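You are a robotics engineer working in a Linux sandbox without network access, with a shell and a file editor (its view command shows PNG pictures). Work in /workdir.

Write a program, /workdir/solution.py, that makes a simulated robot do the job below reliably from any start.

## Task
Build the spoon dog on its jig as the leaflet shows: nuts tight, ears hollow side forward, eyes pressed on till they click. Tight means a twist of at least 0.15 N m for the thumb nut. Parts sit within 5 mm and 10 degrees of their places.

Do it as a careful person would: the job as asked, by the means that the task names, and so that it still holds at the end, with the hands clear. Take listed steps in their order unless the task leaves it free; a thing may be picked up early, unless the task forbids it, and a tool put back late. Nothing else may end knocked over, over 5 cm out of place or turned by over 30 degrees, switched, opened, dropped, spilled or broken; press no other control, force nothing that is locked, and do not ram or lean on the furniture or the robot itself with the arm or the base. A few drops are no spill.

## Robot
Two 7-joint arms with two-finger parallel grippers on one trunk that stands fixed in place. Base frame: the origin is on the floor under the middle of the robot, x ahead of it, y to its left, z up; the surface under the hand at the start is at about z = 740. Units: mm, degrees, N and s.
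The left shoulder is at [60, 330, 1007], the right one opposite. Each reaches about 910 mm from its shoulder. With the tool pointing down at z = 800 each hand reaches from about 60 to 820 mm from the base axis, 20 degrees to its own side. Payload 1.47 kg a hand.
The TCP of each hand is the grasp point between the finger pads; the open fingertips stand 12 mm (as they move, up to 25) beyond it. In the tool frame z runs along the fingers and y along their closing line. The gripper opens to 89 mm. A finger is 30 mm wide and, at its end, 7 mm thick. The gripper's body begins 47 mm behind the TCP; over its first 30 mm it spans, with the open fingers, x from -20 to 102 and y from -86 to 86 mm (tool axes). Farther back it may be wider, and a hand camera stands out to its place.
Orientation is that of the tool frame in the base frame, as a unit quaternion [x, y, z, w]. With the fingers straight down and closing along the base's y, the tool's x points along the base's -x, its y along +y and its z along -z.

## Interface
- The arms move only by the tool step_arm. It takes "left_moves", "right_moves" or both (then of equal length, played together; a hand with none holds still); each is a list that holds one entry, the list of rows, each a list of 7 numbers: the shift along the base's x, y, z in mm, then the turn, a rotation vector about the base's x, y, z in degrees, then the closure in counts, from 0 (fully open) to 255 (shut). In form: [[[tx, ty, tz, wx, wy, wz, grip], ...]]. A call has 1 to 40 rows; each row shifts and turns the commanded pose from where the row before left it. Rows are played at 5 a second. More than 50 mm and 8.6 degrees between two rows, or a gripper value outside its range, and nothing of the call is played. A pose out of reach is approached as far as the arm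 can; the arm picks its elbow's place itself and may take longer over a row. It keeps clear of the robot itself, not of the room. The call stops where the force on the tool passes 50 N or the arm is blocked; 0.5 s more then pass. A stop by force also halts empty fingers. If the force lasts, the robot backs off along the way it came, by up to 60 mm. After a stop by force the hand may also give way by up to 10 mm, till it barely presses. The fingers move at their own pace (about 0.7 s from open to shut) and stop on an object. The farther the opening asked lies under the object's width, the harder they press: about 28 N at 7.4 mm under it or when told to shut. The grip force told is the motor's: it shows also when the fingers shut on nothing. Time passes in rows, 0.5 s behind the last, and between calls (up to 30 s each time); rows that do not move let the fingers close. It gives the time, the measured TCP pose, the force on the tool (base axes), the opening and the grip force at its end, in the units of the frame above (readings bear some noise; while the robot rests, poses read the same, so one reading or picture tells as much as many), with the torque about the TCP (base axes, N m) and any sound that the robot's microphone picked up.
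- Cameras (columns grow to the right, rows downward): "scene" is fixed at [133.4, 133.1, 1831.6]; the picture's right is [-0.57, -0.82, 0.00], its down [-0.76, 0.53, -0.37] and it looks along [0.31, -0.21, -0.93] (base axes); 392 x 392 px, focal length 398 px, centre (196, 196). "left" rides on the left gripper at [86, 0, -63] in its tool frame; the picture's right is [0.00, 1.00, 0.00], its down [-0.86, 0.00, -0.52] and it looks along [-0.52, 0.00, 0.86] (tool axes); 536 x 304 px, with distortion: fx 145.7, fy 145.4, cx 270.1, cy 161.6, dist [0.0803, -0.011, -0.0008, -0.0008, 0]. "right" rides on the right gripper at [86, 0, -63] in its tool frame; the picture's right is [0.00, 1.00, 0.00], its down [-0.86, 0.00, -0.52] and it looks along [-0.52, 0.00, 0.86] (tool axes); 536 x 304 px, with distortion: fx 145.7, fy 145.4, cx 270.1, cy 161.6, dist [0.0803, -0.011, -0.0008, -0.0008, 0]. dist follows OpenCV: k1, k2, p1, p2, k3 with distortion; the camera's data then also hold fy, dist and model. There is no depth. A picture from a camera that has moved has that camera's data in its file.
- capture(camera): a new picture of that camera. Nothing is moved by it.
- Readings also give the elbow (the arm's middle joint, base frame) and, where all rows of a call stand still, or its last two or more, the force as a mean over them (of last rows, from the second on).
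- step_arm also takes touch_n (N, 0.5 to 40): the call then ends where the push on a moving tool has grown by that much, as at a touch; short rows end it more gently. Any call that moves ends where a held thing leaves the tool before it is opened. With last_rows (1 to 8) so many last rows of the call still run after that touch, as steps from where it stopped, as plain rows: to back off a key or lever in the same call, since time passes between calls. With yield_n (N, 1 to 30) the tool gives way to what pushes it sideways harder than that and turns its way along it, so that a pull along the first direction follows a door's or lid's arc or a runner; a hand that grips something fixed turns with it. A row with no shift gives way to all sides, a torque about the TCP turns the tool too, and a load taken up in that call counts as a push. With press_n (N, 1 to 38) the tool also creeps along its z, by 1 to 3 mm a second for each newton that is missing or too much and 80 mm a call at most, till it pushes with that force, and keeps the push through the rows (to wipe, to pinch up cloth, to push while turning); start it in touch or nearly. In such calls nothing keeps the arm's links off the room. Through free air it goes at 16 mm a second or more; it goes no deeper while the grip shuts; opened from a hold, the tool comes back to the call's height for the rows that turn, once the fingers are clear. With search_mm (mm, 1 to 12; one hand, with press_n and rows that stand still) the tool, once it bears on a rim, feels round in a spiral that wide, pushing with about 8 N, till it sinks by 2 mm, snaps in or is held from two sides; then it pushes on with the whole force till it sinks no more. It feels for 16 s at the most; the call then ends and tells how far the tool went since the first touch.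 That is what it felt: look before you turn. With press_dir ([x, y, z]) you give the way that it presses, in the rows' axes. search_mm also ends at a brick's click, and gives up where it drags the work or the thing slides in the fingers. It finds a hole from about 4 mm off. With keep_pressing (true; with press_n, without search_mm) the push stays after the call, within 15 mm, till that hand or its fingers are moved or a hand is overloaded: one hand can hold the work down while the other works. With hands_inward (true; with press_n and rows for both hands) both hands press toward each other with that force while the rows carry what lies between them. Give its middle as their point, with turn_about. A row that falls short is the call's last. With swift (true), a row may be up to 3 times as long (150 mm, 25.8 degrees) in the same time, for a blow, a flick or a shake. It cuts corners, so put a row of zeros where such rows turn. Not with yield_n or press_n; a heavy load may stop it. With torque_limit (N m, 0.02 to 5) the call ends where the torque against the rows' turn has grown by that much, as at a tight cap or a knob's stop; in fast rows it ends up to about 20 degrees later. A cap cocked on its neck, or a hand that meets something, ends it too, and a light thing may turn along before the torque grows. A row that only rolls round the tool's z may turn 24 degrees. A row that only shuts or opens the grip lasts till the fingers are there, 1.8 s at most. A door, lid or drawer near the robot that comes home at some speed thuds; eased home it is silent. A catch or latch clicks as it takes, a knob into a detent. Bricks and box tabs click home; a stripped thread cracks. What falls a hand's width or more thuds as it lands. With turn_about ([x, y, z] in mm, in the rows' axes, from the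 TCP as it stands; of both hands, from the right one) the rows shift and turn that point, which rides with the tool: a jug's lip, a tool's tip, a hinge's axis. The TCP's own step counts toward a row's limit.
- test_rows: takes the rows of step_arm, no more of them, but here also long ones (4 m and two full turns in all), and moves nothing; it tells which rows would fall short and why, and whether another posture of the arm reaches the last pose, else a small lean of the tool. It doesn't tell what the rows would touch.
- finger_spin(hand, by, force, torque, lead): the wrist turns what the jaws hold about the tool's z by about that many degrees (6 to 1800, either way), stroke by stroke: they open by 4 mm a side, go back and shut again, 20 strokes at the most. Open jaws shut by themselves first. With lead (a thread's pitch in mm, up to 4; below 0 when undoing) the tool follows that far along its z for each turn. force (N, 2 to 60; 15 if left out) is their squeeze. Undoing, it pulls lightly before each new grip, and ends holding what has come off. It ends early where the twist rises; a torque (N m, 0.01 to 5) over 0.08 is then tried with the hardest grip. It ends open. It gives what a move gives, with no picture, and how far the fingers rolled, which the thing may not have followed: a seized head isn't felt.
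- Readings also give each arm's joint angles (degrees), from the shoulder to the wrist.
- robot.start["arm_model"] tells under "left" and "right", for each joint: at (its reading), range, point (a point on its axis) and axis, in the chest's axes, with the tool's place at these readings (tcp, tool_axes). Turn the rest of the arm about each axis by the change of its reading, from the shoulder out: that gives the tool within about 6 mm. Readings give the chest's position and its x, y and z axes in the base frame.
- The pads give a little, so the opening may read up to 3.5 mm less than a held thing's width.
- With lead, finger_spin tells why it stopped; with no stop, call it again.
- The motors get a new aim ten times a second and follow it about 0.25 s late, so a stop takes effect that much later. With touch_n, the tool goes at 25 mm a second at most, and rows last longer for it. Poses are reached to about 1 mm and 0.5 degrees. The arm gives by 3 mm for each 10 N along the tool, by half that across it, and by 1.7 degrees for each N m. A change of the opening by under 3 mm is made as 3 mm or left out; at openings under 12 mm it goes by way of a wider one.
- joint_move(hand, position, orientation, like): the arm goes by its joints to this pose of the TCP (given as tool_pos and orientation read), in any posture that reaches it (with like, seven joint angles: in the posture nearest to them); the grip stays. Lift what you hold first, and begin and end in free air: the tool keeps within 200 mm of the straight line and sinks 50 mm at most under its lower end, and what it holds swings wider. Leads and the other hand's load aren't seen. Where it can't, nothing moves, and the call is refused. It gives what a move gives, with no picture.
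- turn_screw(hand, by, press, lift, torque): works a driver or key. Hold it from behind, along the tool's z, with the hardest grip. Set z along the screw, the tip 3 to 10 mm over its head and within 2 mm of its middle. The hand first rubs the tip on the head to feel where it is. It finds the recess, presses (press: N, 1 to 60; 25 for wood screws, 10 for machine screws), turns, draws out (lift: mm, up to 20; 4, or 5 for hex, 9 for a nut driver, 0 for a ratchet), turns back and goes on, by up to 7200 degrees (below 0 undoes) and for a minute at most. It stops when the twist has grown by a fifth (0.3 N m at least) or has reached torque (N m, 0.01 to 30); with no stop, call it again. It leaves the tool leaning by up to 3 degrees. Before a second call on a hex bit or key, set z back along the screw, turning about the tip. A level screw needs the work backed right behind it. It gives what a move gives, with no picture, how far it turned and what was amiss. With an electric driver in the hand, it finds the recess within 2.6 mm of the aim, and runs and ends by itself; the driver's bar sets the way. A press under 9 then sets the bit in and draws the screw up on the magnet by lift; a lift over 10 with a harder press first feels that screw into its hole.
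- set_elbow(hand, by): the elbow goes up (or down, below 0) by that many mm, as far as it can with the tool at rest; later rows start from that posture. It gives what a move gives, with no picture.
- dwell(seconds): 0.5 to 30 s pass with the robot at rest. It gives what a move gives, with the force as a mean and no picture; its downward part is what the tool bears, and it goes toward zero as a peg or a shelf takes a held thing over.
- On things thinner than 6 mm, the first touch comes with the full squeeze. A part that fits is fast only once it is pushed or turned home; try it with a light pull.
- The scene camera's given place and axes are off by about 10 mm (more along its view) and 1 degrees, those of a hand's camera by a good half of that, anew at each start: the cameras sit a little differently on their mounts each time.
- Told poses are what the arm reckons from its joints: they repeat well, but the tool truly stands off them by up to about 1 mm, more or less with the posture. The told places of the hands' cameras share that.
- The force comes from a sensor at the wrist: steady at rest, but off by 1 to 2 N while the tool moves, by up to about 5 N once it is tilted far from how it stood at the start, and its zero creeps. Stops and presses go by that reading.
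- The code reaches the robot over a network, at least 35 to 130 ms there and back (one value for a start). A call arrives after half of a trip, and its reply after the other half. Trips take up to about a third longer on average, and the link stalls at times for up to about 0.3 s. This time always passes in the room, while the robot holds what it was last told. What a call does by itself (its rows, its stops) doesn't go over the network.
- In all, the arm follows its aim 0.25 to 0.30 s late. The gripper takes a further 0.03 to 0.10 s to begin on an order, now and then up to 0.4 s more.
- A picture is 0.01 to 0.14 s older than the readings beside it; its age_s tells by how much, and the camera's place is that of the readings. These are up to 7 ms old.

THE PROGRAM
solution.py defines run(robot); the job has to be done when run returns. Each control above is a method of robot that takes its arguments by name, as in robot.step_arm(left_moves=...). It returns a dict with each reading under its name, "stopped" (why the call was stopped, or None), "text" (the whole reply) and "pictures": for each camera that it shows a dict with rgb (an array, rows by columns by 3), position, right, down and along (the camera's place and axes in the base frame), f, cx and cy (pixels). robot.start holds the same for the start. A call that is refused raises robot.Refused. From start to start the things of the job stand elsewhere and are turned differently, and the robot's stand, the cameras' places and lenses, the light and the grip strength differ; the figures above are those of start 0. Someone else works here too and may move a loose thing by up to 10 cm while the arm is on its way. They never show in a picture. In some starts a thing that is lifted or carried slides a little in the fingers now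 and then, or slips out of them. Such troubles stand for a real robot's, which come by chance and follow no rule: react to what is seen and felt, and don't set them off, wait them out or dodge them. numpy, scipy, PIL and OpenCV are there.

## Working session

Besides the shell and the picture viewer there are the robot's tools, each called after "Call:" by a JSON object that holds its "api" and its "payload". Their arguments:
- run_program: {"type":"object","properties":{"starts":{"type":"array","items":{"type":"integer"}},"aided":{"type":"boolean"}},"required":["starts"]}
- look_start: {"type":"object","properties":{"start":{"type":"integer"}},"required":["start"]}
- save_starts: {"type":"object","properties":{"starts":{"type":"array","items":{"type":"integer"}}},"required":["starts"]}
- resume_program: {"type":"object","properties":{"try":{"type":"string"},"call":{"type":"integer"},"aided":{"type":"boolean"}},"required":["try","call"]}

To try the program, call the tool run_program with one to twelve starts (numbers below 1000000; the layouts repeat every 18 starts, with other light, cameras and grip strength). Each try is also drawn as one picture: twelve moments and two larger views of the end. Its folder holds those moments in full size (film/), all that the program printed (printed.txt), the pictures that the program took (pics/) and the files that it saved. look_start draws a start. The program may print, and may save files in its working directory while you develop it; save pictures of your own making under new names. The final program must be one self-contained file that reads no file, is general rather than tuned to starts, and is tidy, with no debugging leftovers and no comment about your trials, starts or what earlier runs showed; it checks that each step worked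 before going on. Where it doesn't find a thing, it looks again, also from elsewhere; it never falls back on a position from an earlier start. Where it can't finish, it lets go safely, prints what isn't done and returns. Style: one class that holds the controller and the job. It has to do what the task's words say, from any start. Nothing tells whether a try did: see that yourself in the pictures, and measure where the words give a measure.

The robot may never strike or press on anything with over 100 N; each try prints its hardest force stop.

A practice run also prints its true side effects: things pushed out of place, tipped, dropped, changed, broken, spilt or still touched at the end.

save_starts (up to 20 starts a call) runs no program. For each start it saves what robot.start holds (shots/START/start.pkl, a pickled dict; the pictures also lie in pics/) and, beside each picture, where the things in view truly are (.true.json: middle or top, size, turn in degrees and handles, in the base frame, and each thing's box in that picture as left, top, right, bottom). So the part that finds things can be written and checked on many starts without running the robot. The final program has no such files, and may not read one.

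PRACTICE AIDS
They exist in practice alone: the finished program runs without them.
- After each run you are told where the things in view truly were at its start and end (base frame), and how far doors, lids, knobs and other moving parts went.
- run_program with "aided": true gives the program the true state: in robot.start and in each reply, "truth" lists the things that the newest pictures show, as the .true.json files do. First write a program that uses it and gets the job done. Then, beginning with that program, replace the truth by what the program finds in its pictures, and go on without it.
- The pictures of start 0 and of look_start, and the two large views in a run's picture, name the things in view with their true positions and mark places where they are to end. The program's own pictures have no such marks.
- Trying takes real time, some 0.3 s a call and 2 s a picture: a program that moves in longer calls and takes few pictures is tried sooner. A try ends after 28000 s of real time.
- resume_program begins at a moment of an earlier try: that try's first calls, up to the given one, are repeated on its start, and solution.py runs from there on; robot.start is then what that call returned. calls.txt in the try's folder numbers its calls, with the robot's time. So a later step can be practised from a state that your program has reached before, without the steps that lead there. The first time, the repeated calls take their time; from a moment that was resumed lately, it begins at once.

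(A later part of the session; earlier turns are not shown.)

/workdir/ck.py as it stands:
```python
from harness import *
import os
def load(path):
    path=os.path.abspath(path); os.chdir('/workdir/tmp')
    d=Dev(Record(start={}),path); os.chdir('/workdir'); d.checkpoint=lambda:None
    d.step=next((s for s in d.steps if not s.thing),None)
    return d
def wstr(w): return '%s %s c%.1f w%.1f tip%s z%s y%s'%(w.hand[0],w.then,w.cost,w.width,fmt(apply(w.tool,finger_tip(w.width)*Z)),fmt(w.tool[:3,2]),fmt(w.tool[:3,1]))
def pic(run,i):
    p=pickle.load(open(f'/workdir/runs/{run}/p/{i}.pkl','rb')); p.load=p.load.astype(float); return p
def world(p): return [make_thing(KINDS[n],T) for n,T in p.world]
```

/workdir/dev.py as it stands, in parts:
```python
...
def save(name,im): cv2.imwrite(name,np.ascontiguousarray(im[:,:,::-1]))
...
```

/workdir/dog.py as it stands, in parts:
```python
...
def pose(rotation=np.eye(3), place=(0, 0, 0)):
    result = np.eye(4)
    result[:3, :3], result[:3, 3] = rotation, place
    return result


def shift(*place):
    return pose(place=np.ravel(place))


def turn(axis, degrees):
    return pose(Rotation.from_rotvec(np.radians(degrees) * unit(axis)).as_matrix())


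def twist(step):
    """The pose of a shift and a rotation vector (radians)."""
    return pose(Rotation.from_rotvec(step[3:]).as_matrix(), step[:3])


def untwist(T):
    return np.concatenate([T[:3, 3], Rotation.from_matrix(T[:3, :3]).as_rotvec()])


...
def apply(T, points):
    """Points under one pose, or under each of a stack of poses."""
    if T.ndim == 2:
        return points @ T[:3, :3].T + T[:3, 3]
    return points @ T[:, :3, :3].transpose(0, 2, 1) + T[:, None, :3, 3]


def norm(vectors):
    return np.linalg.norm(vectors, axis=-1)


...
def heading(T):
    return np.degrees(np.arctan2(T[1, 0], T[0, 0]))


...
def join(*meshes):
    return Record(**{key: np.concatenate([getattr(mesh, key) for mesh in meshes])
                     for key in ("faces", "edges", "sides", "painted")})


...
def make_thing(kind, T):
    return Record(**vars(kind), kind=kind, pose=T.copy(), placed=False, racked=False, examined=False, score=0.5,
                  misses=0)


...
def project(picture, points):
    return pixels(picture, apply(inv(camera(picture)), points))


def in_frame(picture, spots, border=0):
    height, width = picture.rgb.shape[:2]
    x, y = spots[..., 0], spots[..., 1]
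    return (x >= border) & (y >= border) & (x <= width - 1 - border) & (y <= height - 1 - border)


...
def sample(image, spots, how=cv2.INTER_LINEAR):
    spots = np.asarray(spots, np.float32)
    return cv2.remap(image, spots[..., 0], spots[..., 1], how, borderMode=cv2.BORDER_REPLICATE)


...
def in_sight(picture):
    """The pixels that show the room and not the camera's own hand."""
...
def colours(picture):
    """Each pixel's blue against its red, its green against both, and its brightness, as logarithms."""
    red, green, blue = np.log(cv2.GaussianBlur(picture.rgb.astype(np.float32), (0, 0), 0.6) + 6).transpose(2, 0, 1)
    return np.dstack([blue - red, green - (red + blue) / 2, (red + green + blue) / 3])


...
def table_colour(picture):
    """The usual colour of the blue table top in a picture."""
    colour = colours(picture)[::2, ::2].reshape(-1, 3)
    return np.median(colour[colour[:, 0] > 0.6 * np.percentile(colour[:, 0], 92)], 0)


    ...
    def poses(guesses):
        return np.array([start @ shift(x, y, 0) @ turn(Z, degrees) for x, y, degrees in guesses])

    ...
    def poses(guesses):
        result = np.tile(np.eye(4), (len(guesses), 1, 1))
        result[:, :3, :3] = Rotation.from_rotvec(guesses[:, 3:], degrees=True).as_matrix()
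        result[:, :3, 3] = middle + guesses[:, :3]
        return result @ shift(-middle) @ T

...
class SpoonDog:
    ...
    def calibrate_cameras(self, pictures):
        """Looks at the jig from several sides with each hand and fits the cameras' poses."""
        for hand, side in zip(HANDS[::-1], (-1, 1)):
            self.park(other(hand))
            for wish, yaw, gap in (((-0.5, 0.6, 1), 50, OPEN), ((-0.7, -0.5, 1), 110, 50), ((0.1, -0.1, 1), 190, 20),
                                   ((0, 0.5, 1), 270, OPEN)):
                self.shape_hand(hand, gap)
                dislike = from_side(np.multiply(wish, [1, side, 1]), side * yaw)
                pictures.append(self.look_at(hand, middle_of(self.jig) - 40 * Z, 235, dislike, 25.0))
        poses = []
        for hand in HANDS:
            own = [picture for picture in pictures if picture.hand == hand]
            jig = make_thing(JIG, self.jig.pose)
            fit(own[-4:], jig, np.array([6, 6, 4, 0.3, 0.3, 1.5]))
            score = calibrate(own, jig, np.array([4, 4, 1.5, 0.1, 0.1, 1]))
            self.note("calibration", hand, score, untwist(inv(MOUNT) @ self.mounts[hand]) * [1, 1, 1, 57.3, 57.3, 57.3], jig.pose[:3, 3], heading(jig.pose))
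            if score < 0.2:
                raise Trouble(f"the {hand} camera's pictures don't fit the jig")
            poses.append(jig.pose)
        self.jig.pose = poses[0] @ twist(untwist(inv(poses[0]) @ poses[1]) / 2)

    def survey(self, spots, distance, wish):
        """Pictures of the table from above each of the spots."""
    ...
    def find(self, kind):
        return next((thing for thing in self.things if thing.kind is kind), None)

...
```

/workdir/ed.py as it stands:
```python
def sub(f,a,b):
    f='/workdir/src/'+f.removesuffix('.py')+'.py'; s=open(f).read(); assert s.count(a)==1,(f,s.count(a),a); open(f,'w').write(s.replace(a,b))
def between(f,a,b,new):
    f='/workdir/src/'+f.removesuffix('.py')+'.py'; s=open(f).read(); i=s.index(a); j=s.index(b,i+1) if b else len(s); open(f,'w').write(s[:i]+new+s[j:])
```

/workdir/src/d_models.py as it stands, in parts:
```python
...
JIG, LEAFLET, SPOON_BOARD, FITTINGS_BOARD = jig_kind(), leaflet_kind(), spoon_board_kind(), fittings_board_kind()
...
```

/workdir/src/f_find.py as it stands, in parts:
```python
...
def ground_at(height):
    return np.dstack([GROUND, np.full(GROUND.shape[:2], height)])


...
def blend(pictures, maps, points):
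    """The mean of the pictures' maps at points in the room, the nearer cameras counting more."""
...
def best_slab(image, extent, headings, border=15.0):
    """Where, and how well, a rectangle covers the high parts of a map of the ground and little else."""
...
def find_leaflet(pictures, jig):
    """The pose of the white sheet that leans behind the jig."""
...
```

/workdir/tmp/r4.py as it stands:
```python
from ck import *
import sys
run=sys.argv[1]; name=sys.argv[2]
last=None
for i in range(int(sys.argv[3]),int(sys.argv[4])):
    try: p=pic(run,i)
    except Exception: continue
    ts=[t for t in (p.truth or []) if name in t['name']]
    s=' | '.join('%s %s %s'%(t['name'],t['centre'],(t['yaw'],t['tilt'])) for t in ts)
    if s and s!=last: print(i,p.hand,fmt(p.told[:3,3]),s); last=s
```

View /workdir/tmp/v.png

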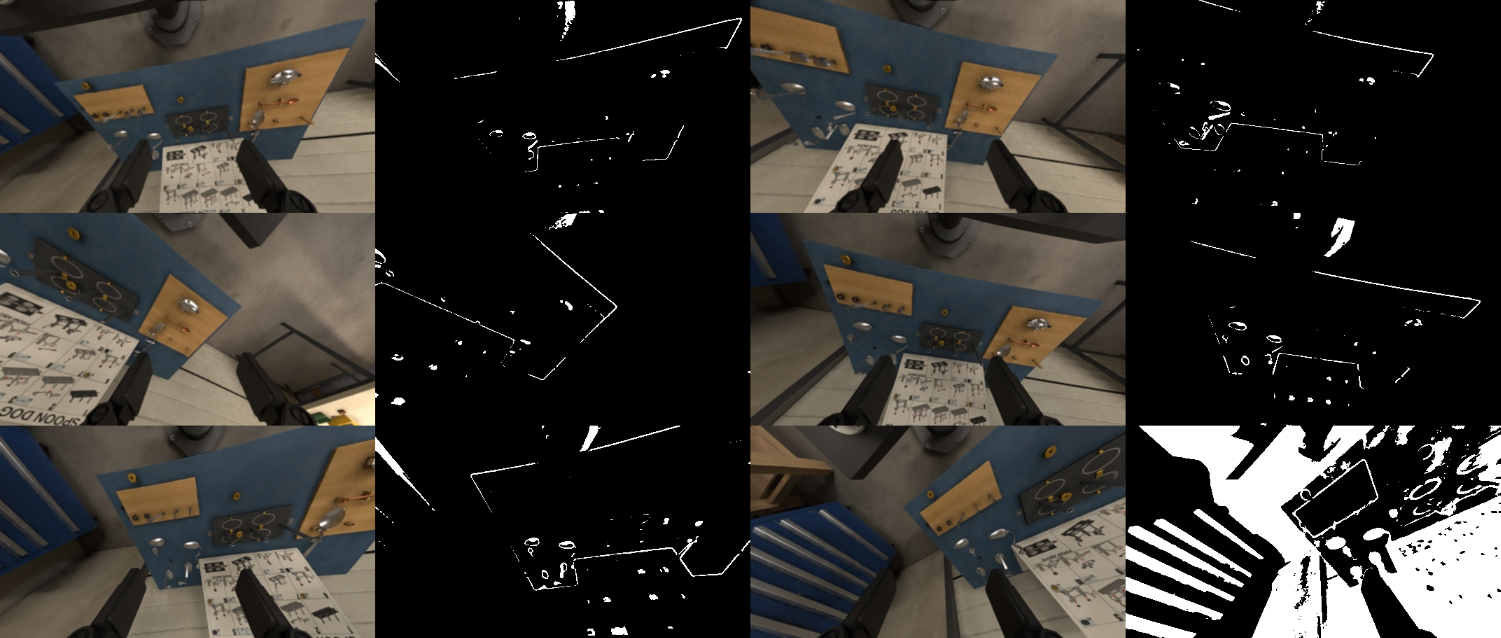

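```bash
cd /workdir && export OPENBLAS_NUM_THREADS=1 OMP_NUM_THREADS=1; cat > tmp/s7.py <<'E'
from ck import *
import glob,sys
rows=[]
for run in sorted(sum([glob.glob(f'runs/{r}_start*') for r in ('033','035','040','044','047','049','051')],[])):
    r=run[5:]
    if not os.path.exists(f'{run}/p/30.pkl'): continue
    w=world(pic(r,30)); jig=w[0]; lf=[t for t in w if t.kind is LEAFLET][0]
    wood=[t for t in w if t.kind is SPOON_BOARD]
    for i in range(6):
        p=pic(r,i); c=colours(p); s=in_sight(p)
        def med(pts,q=50):
            sp=project(p,pts); ok=in_frame(p,sp)&(sample(s,sp[None],cv2.INTER_NEAREST)[0]>0)
            if ok.sum()<8: return np.full(3,np.nan)
            v=sample(c,sp[ok][None])[0]; v=v[v[:,2]>=np.percentile(v[:,2],q)-(9 if q==50 else 0)]
            return np.median(v,0)
        g=np.array([(x,y,0) for x in np.linspace(-1,1,9) for y in np.linspace(-1,1,9)])
        t=med(jig.pose[:3,3]+(-130,0,-12)+g*(40,150,0)); j=med(apply(jig.pose,g*(110,50,0)))
        l=med(apply(lf.pose@turn(Y,32),np.array([(0,y,z) for y in np.linspace(-120,120,15) for z in np.linspace(10,150,12)])),60)
        b=med(apply(wood[0].pose,g*(120,120,0))) if wood else np.full(3,np.nan)
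        rows.append([int(r.split('start')[1]),i,*table_colour(p),*t,*(j-t),*(l-t),*(b-t),*j,*l,*b])
rows=np.array(rows); np.save('tmp/colours.npy',rows)
names='tc0 tc1 tc2 t0 t1 t2 j-t0 j-t1 j-t2 l-t0 l-t1 l-t2 b-t0 b-t1 b-t2 j0 j1 j2 l0 l1 l2 b0 b1 b2'.split()
for n,col in zip(names,rows[:,2:].T): print(n,np.round(np.nanpercentile(col,[0,1,10,50,90,99,100]),2))
d=rows[:,2]-rows[:,5]; print('tc-t',[(int(r[0]),int(r[1]),round(x,2)) for r,x in zip(rows,d) if abs(x)>0.15])
print(len(rows))
E
./py tmp/s7.py
```

```text
tc0 [0.3 0.3 0.4 0.5 0.8 0.9 1. ]
tc1 [-0.1 -0.1 -0.   0.   0.   0.1  0.1]
tc2 [3.3 3.4 3.7 4.1 4.3 4.4 4.5]
t0 [-0.7  0.3  0.4  0.5  0.6  0.6  0.6]
t1 [-0.  -0.  -0.   0.   0.   0.1  0.1]
t2 [3.6 3.8 4.  4.2 4.3 4.6 4.8]
j-t0 [-0.5 -0.5 -0.5 -0.5 -0.4 -0.4  0.7]
j-t1 [-0.1 -0.  -0.  -0.  -0.  -0.  -0. ]
j-t2 [-0.9 -0.6 -0.5 -0.3 -0.2 -0.1 -0.1]
l-t0 [-0.6 -0.6 -0.6 -0.5 -0.5 -0.5  0.6]
l-t1 [-0.1 -0.  -0.  -0.  -0.  -0.   0. ]
l-t2 [0.5 0.7 0.8 0.9 1.1 1.1 1.2]
b-t0 [-1.2 -1.2 -1.1 -1.1 -1.1 -0.9 -0. ]
b-t1 [0.  0.1 0.1 0.1 0.1 0.1 0.1]
b-t2 [-0.5  0.3  0.4  0.5  0.7  0.8  0.8]
j0 [-0.2 -0.1 -0.1 -0.   0.1  0.2  0.2]
j1 [-0.1 -0.  -0.  -0.   0.   0.   0. ]
j2 [3.1 3.5 3.6 3.9 4.  4.2 4.5]
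l0 [-0.2 -0.2 -0.2 -0.1 -0.   0.1  0.1]
l1 [-0. -0. -0.  0.  0.  0.  0.]
l2 [4.7 4.8 5.  5.1 5.3 5.4 5.6]
b0 [-0.8 -0.8 -0.7 -0.7 -0.6 -0.5 -0.2]
b1 [0.  0.1 0.1 0.1 0.1 0.1 0.1]
b2 [3.7 4.2 4.5 4.7 4.9 5.1 5.2]
tc-t [(38, 5, np.float64(0.5)), (40, 4, np.float64(0.31)), (40, 5, np.float64(0.37)), (41, 5, np.float64(0.44)), (42, 5, np.float64(0.3)), (44, 5, np.float64(0.37)), (45, 5, np.float64(0.5)), (46, 4, np.float64(0.49)), (46, 5, np.float64(0.42)), (48, 5, np.float64(0.44)), (49, 2, np.float64(1.11)), (49, 5, np.float64(0.44)), (50, 5, np.float64(0.45)), (51, 5, np.float64(0.48)), (54, 5, np.float64(0.45)), (56, 5, np.float64(0.41)), (57, 5, np.float64(0.36)), (58, 5, np.float64(0.26)), (59, 5, np.float64(0.4)), (60, 5, np.float64(0.37)), (62, 4, np.float64(0.43)), (62, 5, np.float64(0.45)), (63, 5, np.float64(0.34)), (64, 4, np.float64(0.46)), (64, 5, np.float64(0.33)), (65, 5, np.float64(0.37)), (66, 5, np.float64(0.54)), (67, 2, np.float64(0.22)), (67, 5, np.float64(0.42)), (68, 5, np.float64(0.41)), (69, 5, np.float64(0.28)), (72, 5, np.float64(0.37)), (74, 5, np.float64(0.45)), (75, 4, np.float64(0.38)), (75, 5, np.float64(0.44)), (76, 4, np.float64(0.44)), (76, 5, np.float64(0.39)), (77, 5, np.float64(0.29)), (78, 5, np.float64(0.33)), (80, 5, np.float64(0.49)), (82, 4, np.float64(0.48)), (82, 5, np.float64(0.35)), (84, 5, np.float64(0.5)), (85, 2, np.float64(1.02)), (85, 5, np.float64(0.44)), (86, 5, np.float64(0.42)), (87, 5, np.float64(0.46)), (90, 5, np.float64(0.46)), (92, 5, np.float64(0.28)), (93, 5, np.float64(0.44)), (94, 4, np.float64(0.5)), (94, 5, np.float64(0.43)), (95, 5, np.float64(0.37)), (96, 5, np.float64(0.28)), (110, 5, np.float64(0.36)), (111, 5, np.float64(0.18)), (112, 4, np.float64(0.43)), (112, 5, np.float64(0.39)), (113, 5, np.float64(0.29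)), (114, 5, np.float64(0.25)), (116, 5, np.float64(0.27)), (117, 5, np.float64(0.49)), (119, 5, np.float64(0.34)), (120, 5, np.float64(0.41)), (121, 2, np.float64(1.11)), (121, 5, np.float64(0.54)), (122, 5, np.float64(0.44)), (123, 5, np.float64(0.28)), (126, 5, np.float64(0.51)), (128, 5, np.float64(0.41)), (129, 5, np.float64(0.37)), (130, 4, np.float64(0.42)), (130, 5, np.float64(0.32)), (131, 5, np.float64(0.46)), (133, 4, np.float64(0.31))]
504
```

```bash
cd /workdir && export OPENBLAS_NUM_THREADS=1 OMP_NUM_THREADS=1; cat ed.py; cat > tmp/e26.py <<'E'
from ed import *
between('f_find','def table_colour(picture):','    match, T = best_slab(blend(pictures, maps, ground_at(TABLE + 12))','''def against_table(picture):
    """How much bluer and how much brighter each pixel is than the blue table top before the robot."""
    colour, ground = colours(picture), ground_at(TABLE)
    spots = project(picture, ground[norm((ground[..., :2] - (580, 100)) / (220, 350)) < 1][None, ::7])
    ahead = sample(colour, spots)[in_frame(picture, spots) * sample(in_sight(picture), spots, cv2.INTER_NEAREST) > 0]
    colour -= np.median(ahead[ahead[:, 0] > np.percentile(ahead[:, 0], 95) - 0.2], 0)
    return colour[..., 0], colour[..., 2]


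def find_jig(pictures):
    """The pose of the dark plate on the blue table, or None."""
    maps = [np.float32(((np.abs(blue + 0.45) < 0.2) & (light < 0.15)) - 2 * (blue > -0.2))
            for blue, light in map(against_table, pictures)]
''')
between('f_find','    white = []\n','    start = shift(jig.pose[0, 3] + 120','''    white = [np.float32((np.abs(blue + 0.55) < 0.25) & (light > 0.3)) for blue, light in map(against_table, pictures)]
''')
E
./py tmp/e26.py; git diff 2>/dev/null | head -0; diff bak/src_ctx13b/f_find.py src/f_find.py; ./rs
cat > tmp/s8.py <<'E'
from ck import *
import glob,sys,dog
out=[]
for run in sorted(sum([glob.glob(f'runs/{r}_start*') for r in sys.argv[1:]],[])):
    r=run[5:]
    if not os.path.exists(f'{run}/p/30.pkl'): continue
    w=world(pic(r,30)); jig=w[0]; lf=[t for t in w if t.kind is LEAFLET][0]
    pics=[pic(r,i) for i in range(6)]
    ms=[]; bs=dog.best_slab
    def spy(*a,**k):
        x=bs(*a,**k); ms.append(x[0]); return x
    dog.best_slab=spy; cl=dog.climb
    def spy2(m,*a):
        x=cl(m,*a); ms.append(m(x[None])[0]); return x
    dog.climb=spy2
    J=dog.find_jig(pics); L=dog.find_leaflet(pics,make_thing(JIG,J)); dog.best_slab=bs; dog.climb=cl
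    tr=None
    for i in range(30):
        for x in pic(r,i).truth or []:
            if 'leaflet' in x['name']: tr=x
    e=apply(L@turn(Y,32),np.array([0,0,158.]))[:2]-tr['centre'][:2] if tr else np.zeros(0)
    eo=apply(lf.pose@turn(Y,32),np.array([0,0,158.]))[:2]-tr['centre'][:2] if tr else np.zeros(0)
    out.append('%s j%.2f,%.0f l%.2f,%.0f %s%s'%(r.split('start')[1],ms[0],norm((J-jig.pose)[:2,3]),ms[1],norm((L-lf.pose)[:2,3]),np.int32(e),np.int32(eo)))
for k in range(0,len(out),4): print(' | '.join(out[k:k+4]))
E
./py tmp/s8.py 044 047 049 051 040
```

```text
def sub(f,a,b):
    f='/workdir/src/'+f.removesuffix('.py')+'.py'; s=open(f).read(); assert s.count(a)==1,(f,s.count(a),a); open(f,'w').write(s.replace(a,b))
def between(f,a,b,new):
    f='/workdir/src/'+f.removesuffix('.py')+'.py'; s=open(f).read(); i=s.index(a); j=s.index(b,i+1) if b else len(s); open(f,'w').write(s[:i]+new+s[j:])
65,68c65,71
< def table_colour(picture):
<     """The usual colour of the blue table top in a picture."""
<     colour = colours(picture)[::2, ::2].reshape(-1, 3)
<     return np.median(colour[colour[:, 0] > 0.6 * np.percentile(colour[:, 0], 92)], 0)
---
> def against_table(picture):
>     """How much bluer and how much brighter each pixel is than the blue table top before the robot."""
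>     colour, ground = colours(picture), ground_at(TABLE)
>     spots = project(picture, ground[norm((ground[..., :2] - (580, 100)) / (220, 350)) < 1][None, ::7])
>     ahead = sample(colour, spots)[in_frame(picture, spots) * sample(in_sight(picture), spots, cv2.INTER_NEAREST) > 0]
>     colour -= np.median(ahead[ahead[:, 0] > np.percentile(ahead[:, 0], 95) - 0.2], 0)
>     return colour[..., 0], colour[..., 2]
73,78c76,77
<     maps = []
<     for picture in pictures:
<         colour, table = colours(picture), table_colour(picture)
<         blue = (colour[..., 0] / table[0]).clip(0, 1)
<         dark = (np.abs(colour[..., 0]) < 0.4 * table[0]) & (colour[..., 2] < table[2] + 0.15)
<         maps.append(np.float32(dark - 2 * (blue > 0.6)))
---
>     maps = [np.float32(((np.abs(blue + 0.45) < 0.2) & (light < 0.15)) - 2 * (blue > -0.2))
>             for blue, light in map(against_table, pictures)]
85,88c84
<     white = []
<     for picture in pictures:
<         colour, table = colours(picture), table_colour(picture)
<         white.append(np.float32((np.abs(colour[..., 0]) < 0.4 * table[0]) & (colour[..., 2] > table[2] + 0.2)))
---
>     white = [np.float32((np.abs(blue + 0.55) < 0.25) & (light > 0.3)) for blue, light in map(against_table, pictures)]
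62 j1.36,3 l0.74,7 [-11   6][-16   0] | 63 j1.38,4 l0.72,1 [][] | 64 j1.39,4 l0.62,3 [-21   1][-22   0] | 65 j1.43,5 l0.74,10 [-16   9][-14  -1]
66 j1.44,2 l0.68,6 [-16   6][-15   1] | 67 j1.41,3 l0.74,3 [][] | 68 j1.32,3 l0.59,13 [-7 -5][-17   4] | 69 j1.46,3 l0.76,3 [-14   2][-14   0]
70 j1.39,4 l0.69,3 [-12   1][-13   4] | 71 j1.56,6 l0.84,4 [-17  -3][-14  -1] | 72 j1.52,2 l0.76,3 [][] | 73 j1.31,8 l0.63,3 [][]
74 j1.35,3 l0.67,68 [-14   5][-19 -62] | 75 j1.33,3 l0.63,4 [-16   0][-20   2] | 76 j1.35,5 l0.67,9 [-10  -4][-20  -1] | 77 j1.28,7 l0.66,3 [][]
78 j1.19,5 l0.57,5 [-20   0][-16  -3] | 79 j1.26,5 l0.68,4 [][] | 80 j1.16,8 l0.61,0 [][] | 81 j1.36,3 l0.71,4 [][]
82 j1.48,15 l0.72,3 [-25  -4][-25  -1] | 83 j1.49,8 l0.73,5 [-4  4][-9  4] | 84 j1.57,3 l0.86,7 [-16   5][-20   0] | 85 j1.24,4 l0.68,8 [-7  3][-15   3]
86 j1.42,1 l0.70,6 [][] | 87 j1.19,8 l0.51,6 [][] | 88 j1.50,7 l0.72,4 [-17  -6][-20  -2] | 89 j1.43,5 l0.65,6 [-18   1][-12   0]
90 j1.42,6 l0.67,5 [][] | 91 j1.50,2 l0.77,2 [-12   1][-14   0] | 92 j1.41,3 l0.71,4 [][] | 93 j1.25,0 l0.62,6 [][]
94 j1.38,2 l0.61,11 [-10   9][-16   0] | 95 j1.30,1 l0.67,3 [][] | 96 j1.33,5 l0.64,5 [-14   3][-19   1] | 97 j1.42,7 l0.78,1 [-19  -3][-19  -2]
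110 j1.33,5 l0.67,3 [][] | 111 j1.31,5 l0.67,3 [-16   5][-15   2] | 112 j1.44,5 l0.73,2 [-12  -3][-13  -1] | 113 j1.31,1 l0.65,5 [][]
114 j1.17,8 l0.56,13 [-21  -7][-18   3] | 115 j1.28,5 l0.60,6 [][] | 116 j1.30,9 l0.62,8 [-23  -7][-22   1] | 117 j1.41,4 l0.62,5 [][]
118 j1.14,15 l0.46,8 [-29   2][-23   5] | 119 j1.49,7 l0.66,3 [][] | 120 j1.47,7 l0.69,8 [-8 -5][-15  -1] | 121 j1.41,3 l0.73,3 [][]
122 j1.33,8 l0.65,6 [-21  -8][-19  -3] | 123 j1.45,3 l0.76,3 [][] | 124 j1.47,3 l0.72,1 [-18   4][-18   5] | 125 j1.34,4 l0.69,8 [][]
126 j1.51,1 l0.76,2 [-12   3][-14   2] | 127 j1.53,2 l0.79,3 [][] | 128 j1.32,8 l0.55,81 [][] | 129 j1.25,3 l0.57,5 [][]
130 j1.43,8 l0.67,6 [-16  -6][-16   0] | 131 j1.29,7 l0.63,8 [][] | 132 j1.19,5 l0.54,3 [-16   1][-14   2] | 133 j1.36,3 l0.67,8 [-6  3][-8 10]
```

```bash
cd /workdir && export OPENBLAS_NUM_THREADS=1 OMP_NUM_THREADS=1; cat > tmp/s9.py <<'E'
from ck import *
import glob,sys,dog,time
res=[]
for run in sorted(sum([glob.glob(f'runs/{r}_start*') for r in sys.argv[1:]],[])):
    r=run[5:]
    if not os.path.exists(f'{run}/p/30.pkl'): continue
    tr=None
    for i in range(30):
        for x in pic(r,i).truth or []:
            if 'leaflet' in x['name']: tr=x
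    if not tr: continue
    w=world(pic(r,30)); jig=w[0]; lf=[t for t in w if t.kind is LEAFLET][0]
    pics=[pic(r,i) for i in range(14)]; m=pic(r,30).mounts
    for p in pics: p.mounts=m
    t=time.time(); row=[]
    for L in (lf.pose,dog.find_leaflet(pics[:6],jig),dog.find_leaflet(pics,jig)):
        row+=[*(apply(L@turn(Y,32),np.array([0,0,158.]))[:2]-tr['centre'][:2]),heading(L)-90-tr['yaw']]
    res.append(row)
res=np.array(res); print(time.time()-t,len(res)); print(np.round(np.percentile(res,[0,5,50,95,100],axis=0),1))
E
./py tmp/s9.py 044 047 049 051 040
```

```text
1.1271328926086426 34
[[-25.5 -62.8  -1.4 -17.6  -1.5  -0.1 -15.8  -1.4  -0.2]
 [-23.   -3.1  -0.7 -16.5  -1.1  -0.  -15.3  -1.2  -0.1]
 [-16.6   0.6   0.3 -15.    0.7   0.4 -14.4   0.1   0.2]
 [-11.5   5.2   1.2 -13.1   1.8   0.8 -13.2   1.7   0.5]
 [ -8.1  10.9   1.6 -12.9   4.4   1.  -13.1   2.    0.6]]
```

```bash
cd /workdir && export OPENBLAS_NUM_THREADS=1 OMP_NUM_THREADS=1; cat > tmp/e26b.py <<'E'
from ed import *
sub('h_robot','''        """Looks at the jig from several sides with each hand and fits the cameras' poses."""''','''        """Looks at the jig from several sides with each hand, fits the cameras' poses and then the leaflet's anew."""''')
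sub('h_robot','''        self.jig.pose = poses[0] @ twist(untwist(inv(poses[0]) @ poses[1]) / 2)
''','''        self.jig.pose = poses[0] @ twist(untwist(inv(poses[0]) @ poses[1]) / 2)
        self.find(LEAFLET).pose = find_leaflet(pictures, self.jig)
''')
E
./py tmp/e26b.py; ./rs; cat > tmp/s10.py <<'E'
from ck import *
import glob,sys
for run in sorted(sum([glob.glob(f'runs/{r}_start*') for r in sys.argv[1:]],[])):
    r=run[5:]; seen=[]
    n=len(glob.glob(run+'/p/*.pkl'))
    for i in list(range(0,n,5)):
        try: p=pic(r,i)
        except Exception: continue
        for x in p.truth or []:
            if 'leaflet' in x['name'] and (not seen or norm(np.subtract(x['centre'],seen[-1][1]))>3): seen.append((i,x['centre']))
    if len(seen)>1: print(r,seen)
E
./py tmp/s10.py 040 044 047 049 051; sed -n 110,179p src/g_grasp.py; sed -n 95,200p src/d_models.py
```

```text
044_start74 [(10, [799.0, 90.0, 873.0]), (50, [788.0, 24.0, 873.0])]


def pushing_poses(own, way, floor):
    """Tool poses in which the shut fingers' tips are about to push a thing's points that way along the floor,
    and how ill they do it."""
    across, centre, top = np.cross(Z, way), own.mean(0), own[:, 2].max()
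    turns = DOWNWARD[DOWNWARD[:, :3, 2] @ way > -0.4] @ shift(0, 0, -finger_tip(0))
    turns[:, 2, 3] += floor - apply(turns, hand_points(0))[..., 2].min(1)
    offsets = [(side, height) for side in (0, -9, 9) for height in (1.5, 5, 13.5) if height < max(top - floor - 3, 2)]
    tools = np.concatenate([shift(centre * [1, 1, 0] + side * across + height * Z) @ turns for side, height in offsets])
    backs = np.arange(((centre - own) @ way).max() + 24, 0, -2.0)
    touches = np.array([hand_clearance(shift(-back * way) @ tools, 0, own, 1.0) < 0.5 for back in backs])
    tools[:, :3, 3] -= backs[touches.argmax(0), None] * way
    distance = hand_distance(apply(inv(tools), own).reshape(-1, 3), 0).reshape(len(tools), -1)
    nearest = distance < distance.min(1, keepdims=True) + 0.8
    askew = nearest @ ((own - centre) @ across) / nearest.sum(1) / (own @ across).std()
    cost = (askew / 0.6) ** 2 + np.repeat(np.abs(offsets) @ [0.03, 0.04], len(turns))
    fine = touches.any(0) & ~touches[0] & (cost < 2.5)
    skimming = np.repeat([max(0, height + 7 - np.ptp(own[:, 2])) for _, height in offsets], len(turns))
    return tools[fine], (cost + 2 * skimming)[fine]


def usual_rests(thing):
    """The poses in which a thing is best set down. One with a round foot may lean, as it rights itself."""
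    if thing.kind in (NUT, EYE) and thing.pose[2, 2] < 0.9:
        leans = (15, 30) if thing.kind is EYE else (15,)
        return [np.eye(4)] + [shift(0, 0, lean / 10) @ turn(X, lean) @ spin for lean in leans for spin in SPINS[::3]]
    return thing.rests[:1] if thing.kind in STEADY else thing.rests[1:3]


def along_axis(grasps):
    """Which grasps hold a nut by its knurl so that the wrist's roll turns it."""
    off_axis = norm(grasps.centre[:, :2] - apply(grasps.tool, 22 * Z[None])[:, 0, :2])
    return (grasps.tool[:, 2, 2] < -0.997) & (off_axis < 3) & (grasps.width > 20)


def likeliest_hole(tries, play, reach):
    """Where, within reach, a hole with that much play most likely is, after tries (x, y, height) that came down
    on its rim."""
    if not len(tries):
        return np.zeros(2)
    spots = np.stack(np.meshgrid(*[np.linspace(-reach, reach, 31)] * 2), -1).reshape(-1, 2)
    far = norm(spots[:, None] - tries[:, :2])
    rim = tries[:, 2] - 0.6 * far.clip(None, play + 1.8)
    cost = 0.5 * (norm(spots) / (1.0 + play)) ** 2 + 0.5 * len(tries) * rim.var(1) / 0.5 ** 2
    return spots[(cost - np.log(1.02 - np.exp(-0.5 * (far / play) ** 4)).sum(1)).argmin()]


def make_step(name, kind, support, seat, entry, play, finish="rest"):
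    """A part's seat on its support, how far it goes from where the two first overlap, and by how much it may
    miss the way in. Within `inside` of its seat it has surely found that way."""
    return Record(name=name, kind=kind, support=support, seat=shift(seat), entry=entry, play=play, finish=finish,
                  inside=7.5 if finish == "screw" else entry - 3.8, thing=None, fast=False)


def leaflet_steps():
    studs = (("shoulder", SHOULDER), ("hip", HIP))
    steps = [make_step("spine", SPINE, JIG, (0, 0, POST_TOP), 10.0, 0.8)]
    steps += [make_step(kind.name, kind, SPINE, (HIP if hind else SHOULDER, 0, -POST_TOP), 22.5 if left else 30.5, 1.3)
              for (hind, left), kind in LEGS.items()]
    steps += [make_step(f"{name} spacer", SPACER, SPINE, (x, 0, 22.4), 14.6, 1.3) for name, x in studs]
    steps += [make_step(f"{name} nut", NUT, SPINE, (x, 0, 28.4), 8.6, 1.2, "screw") for name, x in studs]
    steps += [make_step("tail", TAIL, SPINE, (122, 0, 5.7), 12.0, 0.8),
              make_step("tongue", TONGUE, SPINE, (NECK, 0, 42), 25.2, 1.3),
              make_step("skull", SKULL, SPINE, (NECK, 0, 48.8), 18.4, 1.3),
              make_step("neck nut", NUT, SPINE, (NECK, 0, 56.9), 10.3, 1.2, "screw")]
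    steps += [make_step(f"{side} eye", EYE, SKULL, pin, 4.0, 0.6, "click") for side, pin in zip(HANDS, EYE_PINS)]
    steps += [make_step(f"{side} ear", EAR, SKULL, mouth - 12 * Z, 12.0, 0.8)
              for side, mouth in zip(HANDS, EAR_SOCKETS)]
    return steps
    rests = [socket((6, 9.5), (4, 7.5), (0, 11), x, 30) for x in (-100, -50, 0)]
    rests += [box((x - 2.5, x + 2.5), (19, 41), (0, 6)) for x in (60, 105)]
    return make_kind("fittings board", join(box(*top, (-10, 0)), *rests), 2.5, top)


def spine_kind():
    neck = [(-47.6, 0, 36.6, 6.5), (-40.8, 0, 31.1, 4.3), (-35.5, 0, 17.3, 4.1), (-32.1, 0, 12.3, 4.0),
            (-24.2, 0, 5.7, 3.9), (-17.3, 0, 3.1, 4.4), (-5.9, 0, 3.0, 5.6)]
    back = [(6, 0, 2.7, 6.5), (28, 0, 1.4, 7.6), (50, 0, 0.9, 8.8), (73, 0, 1.5, 10.8), (95, 0, 2.9, 12.7),
            (128.2, 0, 3.2, 10.1)]
    stud = [(6.4, -9.9), (7.9, -9.1), (7.9, 0), (18, 0), (18, 6), (5.8, 6), (5.8, 25.3), (5.6, 36), (3.6, 37)]
    mesh = join(moved(shift(-95.3, 0, 42) @ turn(X, 180), bowl(70.8, 41.0, 11.4)), strip(neck, 2.6), strip(back, 2.4),
                lathe(stud, SHOULDER), lathe(stud, HIP), lathe([(17, 36), (17, 42)], NECK),
                block([(6.1, 6.1, 42), (6.1, 6.1, 56.7)], NECK), lathe([(5.6, 56.7), (5.6, 66.2), (3.6, 67.2)], NECK),
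                chamfered_socket((6.5, 10.1), (3.7, 8.2), (5, 17.7), 122.0))
    grips = [grip((x - 12, 0, 1.2), (x + 12, 0, 1.2), way, width, cost + far)
             for x, across, far in ((28, 9.5, 0.5), (50, 11.1, 2.0), (72, 12.8, 4.5))
             for way, width, cost in ((Y, across, 1.8), (Z, 3.0, 0.0))]
    grips += [grip((x, 0, 8), (x, 0, 24), way, 5.8, cost)
              for x, cost in ((SHOULDER, 0.5), (HIP, 8.0)) for way in (X, Y)]
    grips += [grip((NECK, 0, 44), (NECK, 0, 56), way, 6.1, 2.0) for way in (X, Y)]
    grips += [grip((-96, 0, 41.5), (-82, 0, 41.5), Y, 41.0, 7.0)]
    return make_kind("spine", mesh, grips=grips, leaning=[turn(X, roll) for roll in (-95, -55, -30, 30, 55, 95)])


def leg_kind(hind, left):
    top = 110.0 if left else 102.0
    if hind:
        stem = [(10, 30.8, 1.8, 5.3), (23.3, 28.3, 22.8, 4.4), (7.6, 25.2, 50.5, 6.8), (-9.9, 22.5, 73.9, 11.4),
                (-0.9, 20.5, 93.3, 13.5), (0.1, 19.6, top - 0.4, 11.3)]
    else:
        stem = [(-1.9, 30.6, 2.4, 6.0), (5.7, 29.6, 11.2, 3.7), (2.7, 25.4, 48.5, 6.3), (0, 20.7, 90.5, 13.4),
                (0.1, 19.7, top - 0.4, 10.9)]
    foot = -24.6 if hind else -35.0
    mesh = join(moved(shift(foot, 31, 0), bowl(69.6, 40.0, 10.0)), strip(stem, 2.0),
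                chamfered_ring(15.7, 6.9, (top - 8, top)), box((-2, 2), (7.5, 14.8), (top - 6.7, top - 1.1)))
    side = np.array([1, -1 if left else 1, 1])
    grips = [grip((0, 0, top - 7.5), (0, 0, top - 0.5), turn(Z, degrees)[:3, 0], 15.7, abs(degrees) / 40)
             for degrees in range(-45, 46, 15)]
    lower, upper = (np.array(stem[at][:3]) * side for at in ((1, 3) if hind else (2, 3)))
    for share in (0.35, 0.7):
        ends = [lower + (upper - lower) * (share + off) for off in (-0.15, 0.15)]
        grips.append(grip(*ends, np.cross(upper - lower, Y), 2.4, 2.5))
    grips.append(grip(upper - 5 * Z, upper + 5 * Z, X, 13.4, 4.5))
    grips.append(grip((-6, 0, top - 4), (6, 0, top - 4), Z, 8.0, 2.0))
    grips.append(grip(side * (foot, 31, 1), side * (foot + 12, 31, 1), Y, 40.0, 4.0))
    name = f"{'left' if left else 'right'} {'hind' if hind else 'front'} leg"
    return make_kind(name, moved(np.diag([*side, 1.0]), mesh), grips=grips)


def spacer_kind():
    mesh = lathe([(7.8, 0), (18.2, 0), (18.2, 6), (7.8, 6), (7, 5.5), (7, 0.5)], closed=True)
    likes = SPINS + [spin @ shift(0, 0, 6) @ turn(X, 180) for spin in SPINS]
    return make_kind("spacer", mesh, 1.5, grips=[grip((0, 0, 0.5), (0, 0, 5.5), X, 18.0)], likes=likes)


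def nut_kind():
    mesh = lathe([(7, 0), (13.9, 0), (13.9, 9), (23.2, 9), (23.2, 17), (21.1, 18), (7, 18)], closed=True)
    grips = [grip((0, 0, 9.5), (0, 0, 17), X, 23.0), grip((0, 0, 0.5), (0, 0, 8.5), X, 14.0, 0.5)]
    return make_kind("nut", mesh, 1.8, grips=grips, likes=SPINS, colour=BRASS)


def tail_kind():
    stations = [(0, 0, 0, 6.0), (0.2, 0, 16, 6.0), (1.7, 0, 25.3, 4.2), (9.3, 0, 36.1, 5.3), (14.9, 0, 44.2, 7.1),
                (20.6, 0, 54.5, 11.4), (23.7, 0, 63.2, 13.6), (24.7, 0, 73.5, 13.7), (23.7, 0, 83.6, 6.1)]
    grips = [grip((24.2, 0, 65), (24.2, 0, 81), X, 2.6), grip((23.7, 0, 63), (24.7, 0, 74), Y, 13.7, 1.0),
             grip((0, 0, 4), (0, 0, 18), X, 2.2, 2.0), grip((7, 0, 33), (17, 0, 48), (0.82, 0, -0.57), 2.4, 2.0),
             grip((0, 0, 2), (0, 0, 15), Y, 6.0, 2.5)]
    return make_kind("tail", strip(stations, 2.0), 1.8, grips=grips)


def tongue_kind():
    mesh = join(moved(shift(-96.7, 0, 3.7) @ turn(X, 180), bowl(35.6, 21.9, 5.0)),
                chamfered_socket((12.7, 12.7), (6.8, 6.8), (0, 6.8)),
                strip([(-81, 0, 2.5, 4.8), (-45, 0, 1.9, 4.8), (-6, 0, 1.2, 5.4)], 1.8))
    grips = [grip((-5.5, 0, 2), (5.5, 0, 5), Y, 12.7), grip((0, -5, 3.4), (0, 5, 3.4), Z, 6.8, 2.0)]
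    grips += [grip((x - 10, 0, 1.8), (x + 10, 0, 1.8), way, width, cost)
              for x, cost in ((-25, 3.2), (-60, 4.0)) for way, width in ((Y, 5.0), (Z, 2.0))]
    return make_kind("tongue", mesh, 1.8, grips=grips, colour=BRASS)


EYE_PINS = [(-47.5, side * 8.4, 7.7) for side in (-1, 1)]
EAR_SOCKETS = [(-25.8, side * 15.3, 16.2) for side in (-1, 1)]


def skull_kind():
    pins = [lathe([(7.9, 2), (7.9, z), (3.9, z), (3.9, 11.5), (2.5, 12.2)], x, y) for x, y, z in EYE_PINS]
    sockets = [chamfered_socket((6.2, 10.1), (3.8, 8.0), (-3.4, z), x, y, 0.9) for x, y, z in EAR_SOCKETS]
    mesh = join(moved(shift(-43.5, 0, -4.7), bowl(71.3, 42.6, 11.8)), *pins, *sockets,
                chamfered_socket((12.7, 12.7), (6.9, 6.9), (0, 8.1)), box((-17.5, -6.3), (-3.2, 3.2), (2.0, 4.4)),
                lathe([(5, -3), (9.6, -0.7), (9.6, 2.9), (3.9, 5.5)], -76.2))
    grips = [grip((-4, 0, 1.5), (5.5, 0, 6.5), Y, 12.7), grip((-52, 0, -4), (-36, 0, -4), Y, 42.6, 2.5),
             grip((0, -5, 4), (0, 5, 4), Z, 8.1, 2.0)]
    return make_kind("skull", mesh, 2.0, grips=grips)


def eye_kind():
    dome = [(11.6 * np.cos(rise), 7.2 + 5.9 * np.sin(rise)) for rise in np.radians([0, 20, 40, 60, 80])]
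    return make_kind("eye", lathe([(11.5, 0), *dome]), 1.3, grips=[grip((0, 0, 1), (0, 0, 7.5), X, 11.6)], likes=SPINS,
                     colour=BLACK)


def ear_kind():
    mesh = join(moved(shift(-1.6, 0, 36.1) @ turn(Y, 90), bowl(41.8, 25.8, 7.2, wall=0.8)),
                box((-1.1, 1.1), (-3.1, 3.1), (0, 17.1)))
    grips = [grip((1.9, 0, 33), (1.9, 0, 43), X, 7.0), grip((-1.2, 0, 29), (-1.2, 0, 37), Y, 26.0, 2.0),
```

```bash
cd /workdir && export OPENBLAS_NUM_THREADS=1 OMP_NUM_THREADS=1; ./py tmp/r4.py 044_start74 leaflet 0 400; W=170 X="agree\|elbow\|board\|watch\|route\|truth\|peck\|first fit\|at grasp\|absent" ./lg 044_start74 0 30 | cut -c1-250; ls runs/044_start74 | grep -v pkl; cat runs/044_start74/printed.txt | tail -12
```

```text
6 right [547 22.9 912] dog leaflet [799.0, 90.0, 873.0] (-90.0, 0)
47 right [624 28.0 855] dog leaflet [788.0, 24.0, 873.0] (-88.0, 0)
[43 p14] calibration left 0.60 [-0.6 -7.8 5.8 -0.2 -0.2 0.8] [570 104 752] -89.98
[43 p14] calibration right 0.66 [-0.8 0.9 0.3 -0.1 -0.2 -0.3] [570 104 752] -89.96
[74 p26] found ((nut 0.74 [579 53.0 761]) (nut 0.71 [438 38.0 749]) (nut 0.69 [333 -277 749]))
[74 p26] found ((eye 0.82 [691 -257 747]) (eye 0.67 [413 -358 747]))
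[93 p35] found ((left front leg 0.67 [566 -287 795]) (right hind leg 0.67 [629 -138 791]) (right front leg 0.59 [785 -284 791]) (spine 0.55 [663 330 763]))
[111 p44] found ()
[111 p44] ===== spine
[117 p47] closely spine 0.55 0.53 [663 330 762] up [-0.0 0.9 0.4] moved 0.65
[117 p47] way nut right set down 3.70 width 23.00 tip [0.0 -0.0 12.3] z [0.0 -0.0 -1.0] leans (0 0)
[125 p50] locate nut 0.65 was 0.74 [-0.4 -0.2 0.2 -0.1 -0.0 0.1]
[128 p50] closed 24.00 for 23.00 (0.00 0.00 0.30)
[128 p50] lift 0 2.44 2.44 12.00
[129 p50] way nut right set down 0.00 width 23.00 tip [0.0 0.4 12.1] z [0.0 -0.0 -1.0] leans (0)
[137 p53] in hand nut 0 0 0.65 171 [-0.9 0.2 0.2] [-0.6 -0.4 -0.4]
[139 p53] set down nut [0.0 0.2 -0.9]
[141 p53] way spine left pass 9.81 width 5.80 tip [0.0 -3.0 23.0] z [0.0 -1.0 0.0] leans (21)
[149 p56] locate spine 0.58 was 0.53 [-0.5 -1.6 0.4 -0.9 0.0 0.0]
[152 p56] closed 6.00 for 5.80 (-0.30 -0.10 0.20)
[152 p56] lift 0 7.20 7.20 12.00
[153 p56] way spine left pass 7.75 width 5.80 tip [-0.0 -3.6 22.8] z [-0.0 -1.0 0.0] leans ()
[163 p59] in hand spine 0 0 0.59 1351 [0.7 -0.3 -0.7] [0.2 1.1 -0.1]
[170 p62] locate spine 0.60 was 0.53 [0.2 -0.2 -1.3 -0.5 -0.2 0.1]
[173 p62] closed 6.00 for 6.10 (-0.30 0.70 0.40)
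[175 p62] --- mount
[182 p65] align jig 0.65 1510 [-0.2 -0.4 -0.4 0.0 -0.0 0.1]
[187 p66] unwind left [442 58.5 895] [-87.7 -17.5 151 138 -86.9 71.0 153]
[189 p66] tight left -43.58 [243 349] 349.49
[190 p66]   raised False [433 66.1 1070] [-72.8 14.1 142 138 -89.4 89.0 153]
[191 p66]   unwound [352 466 1088] [-24.5 -30.0 -0.3 125 -0.2 85.1 0.1]
[194 p67] in hand spine 0 0 0.65 1812 [-0.2 -0.2 -0.7] [0.3 -0.4 -0.5]
calls.log
calls.txt
film
film.png
log.txt
p
pics
printed.txt
solution.py
At the hip nut: the nut isn't where it was.
The spoon dog is built.
```

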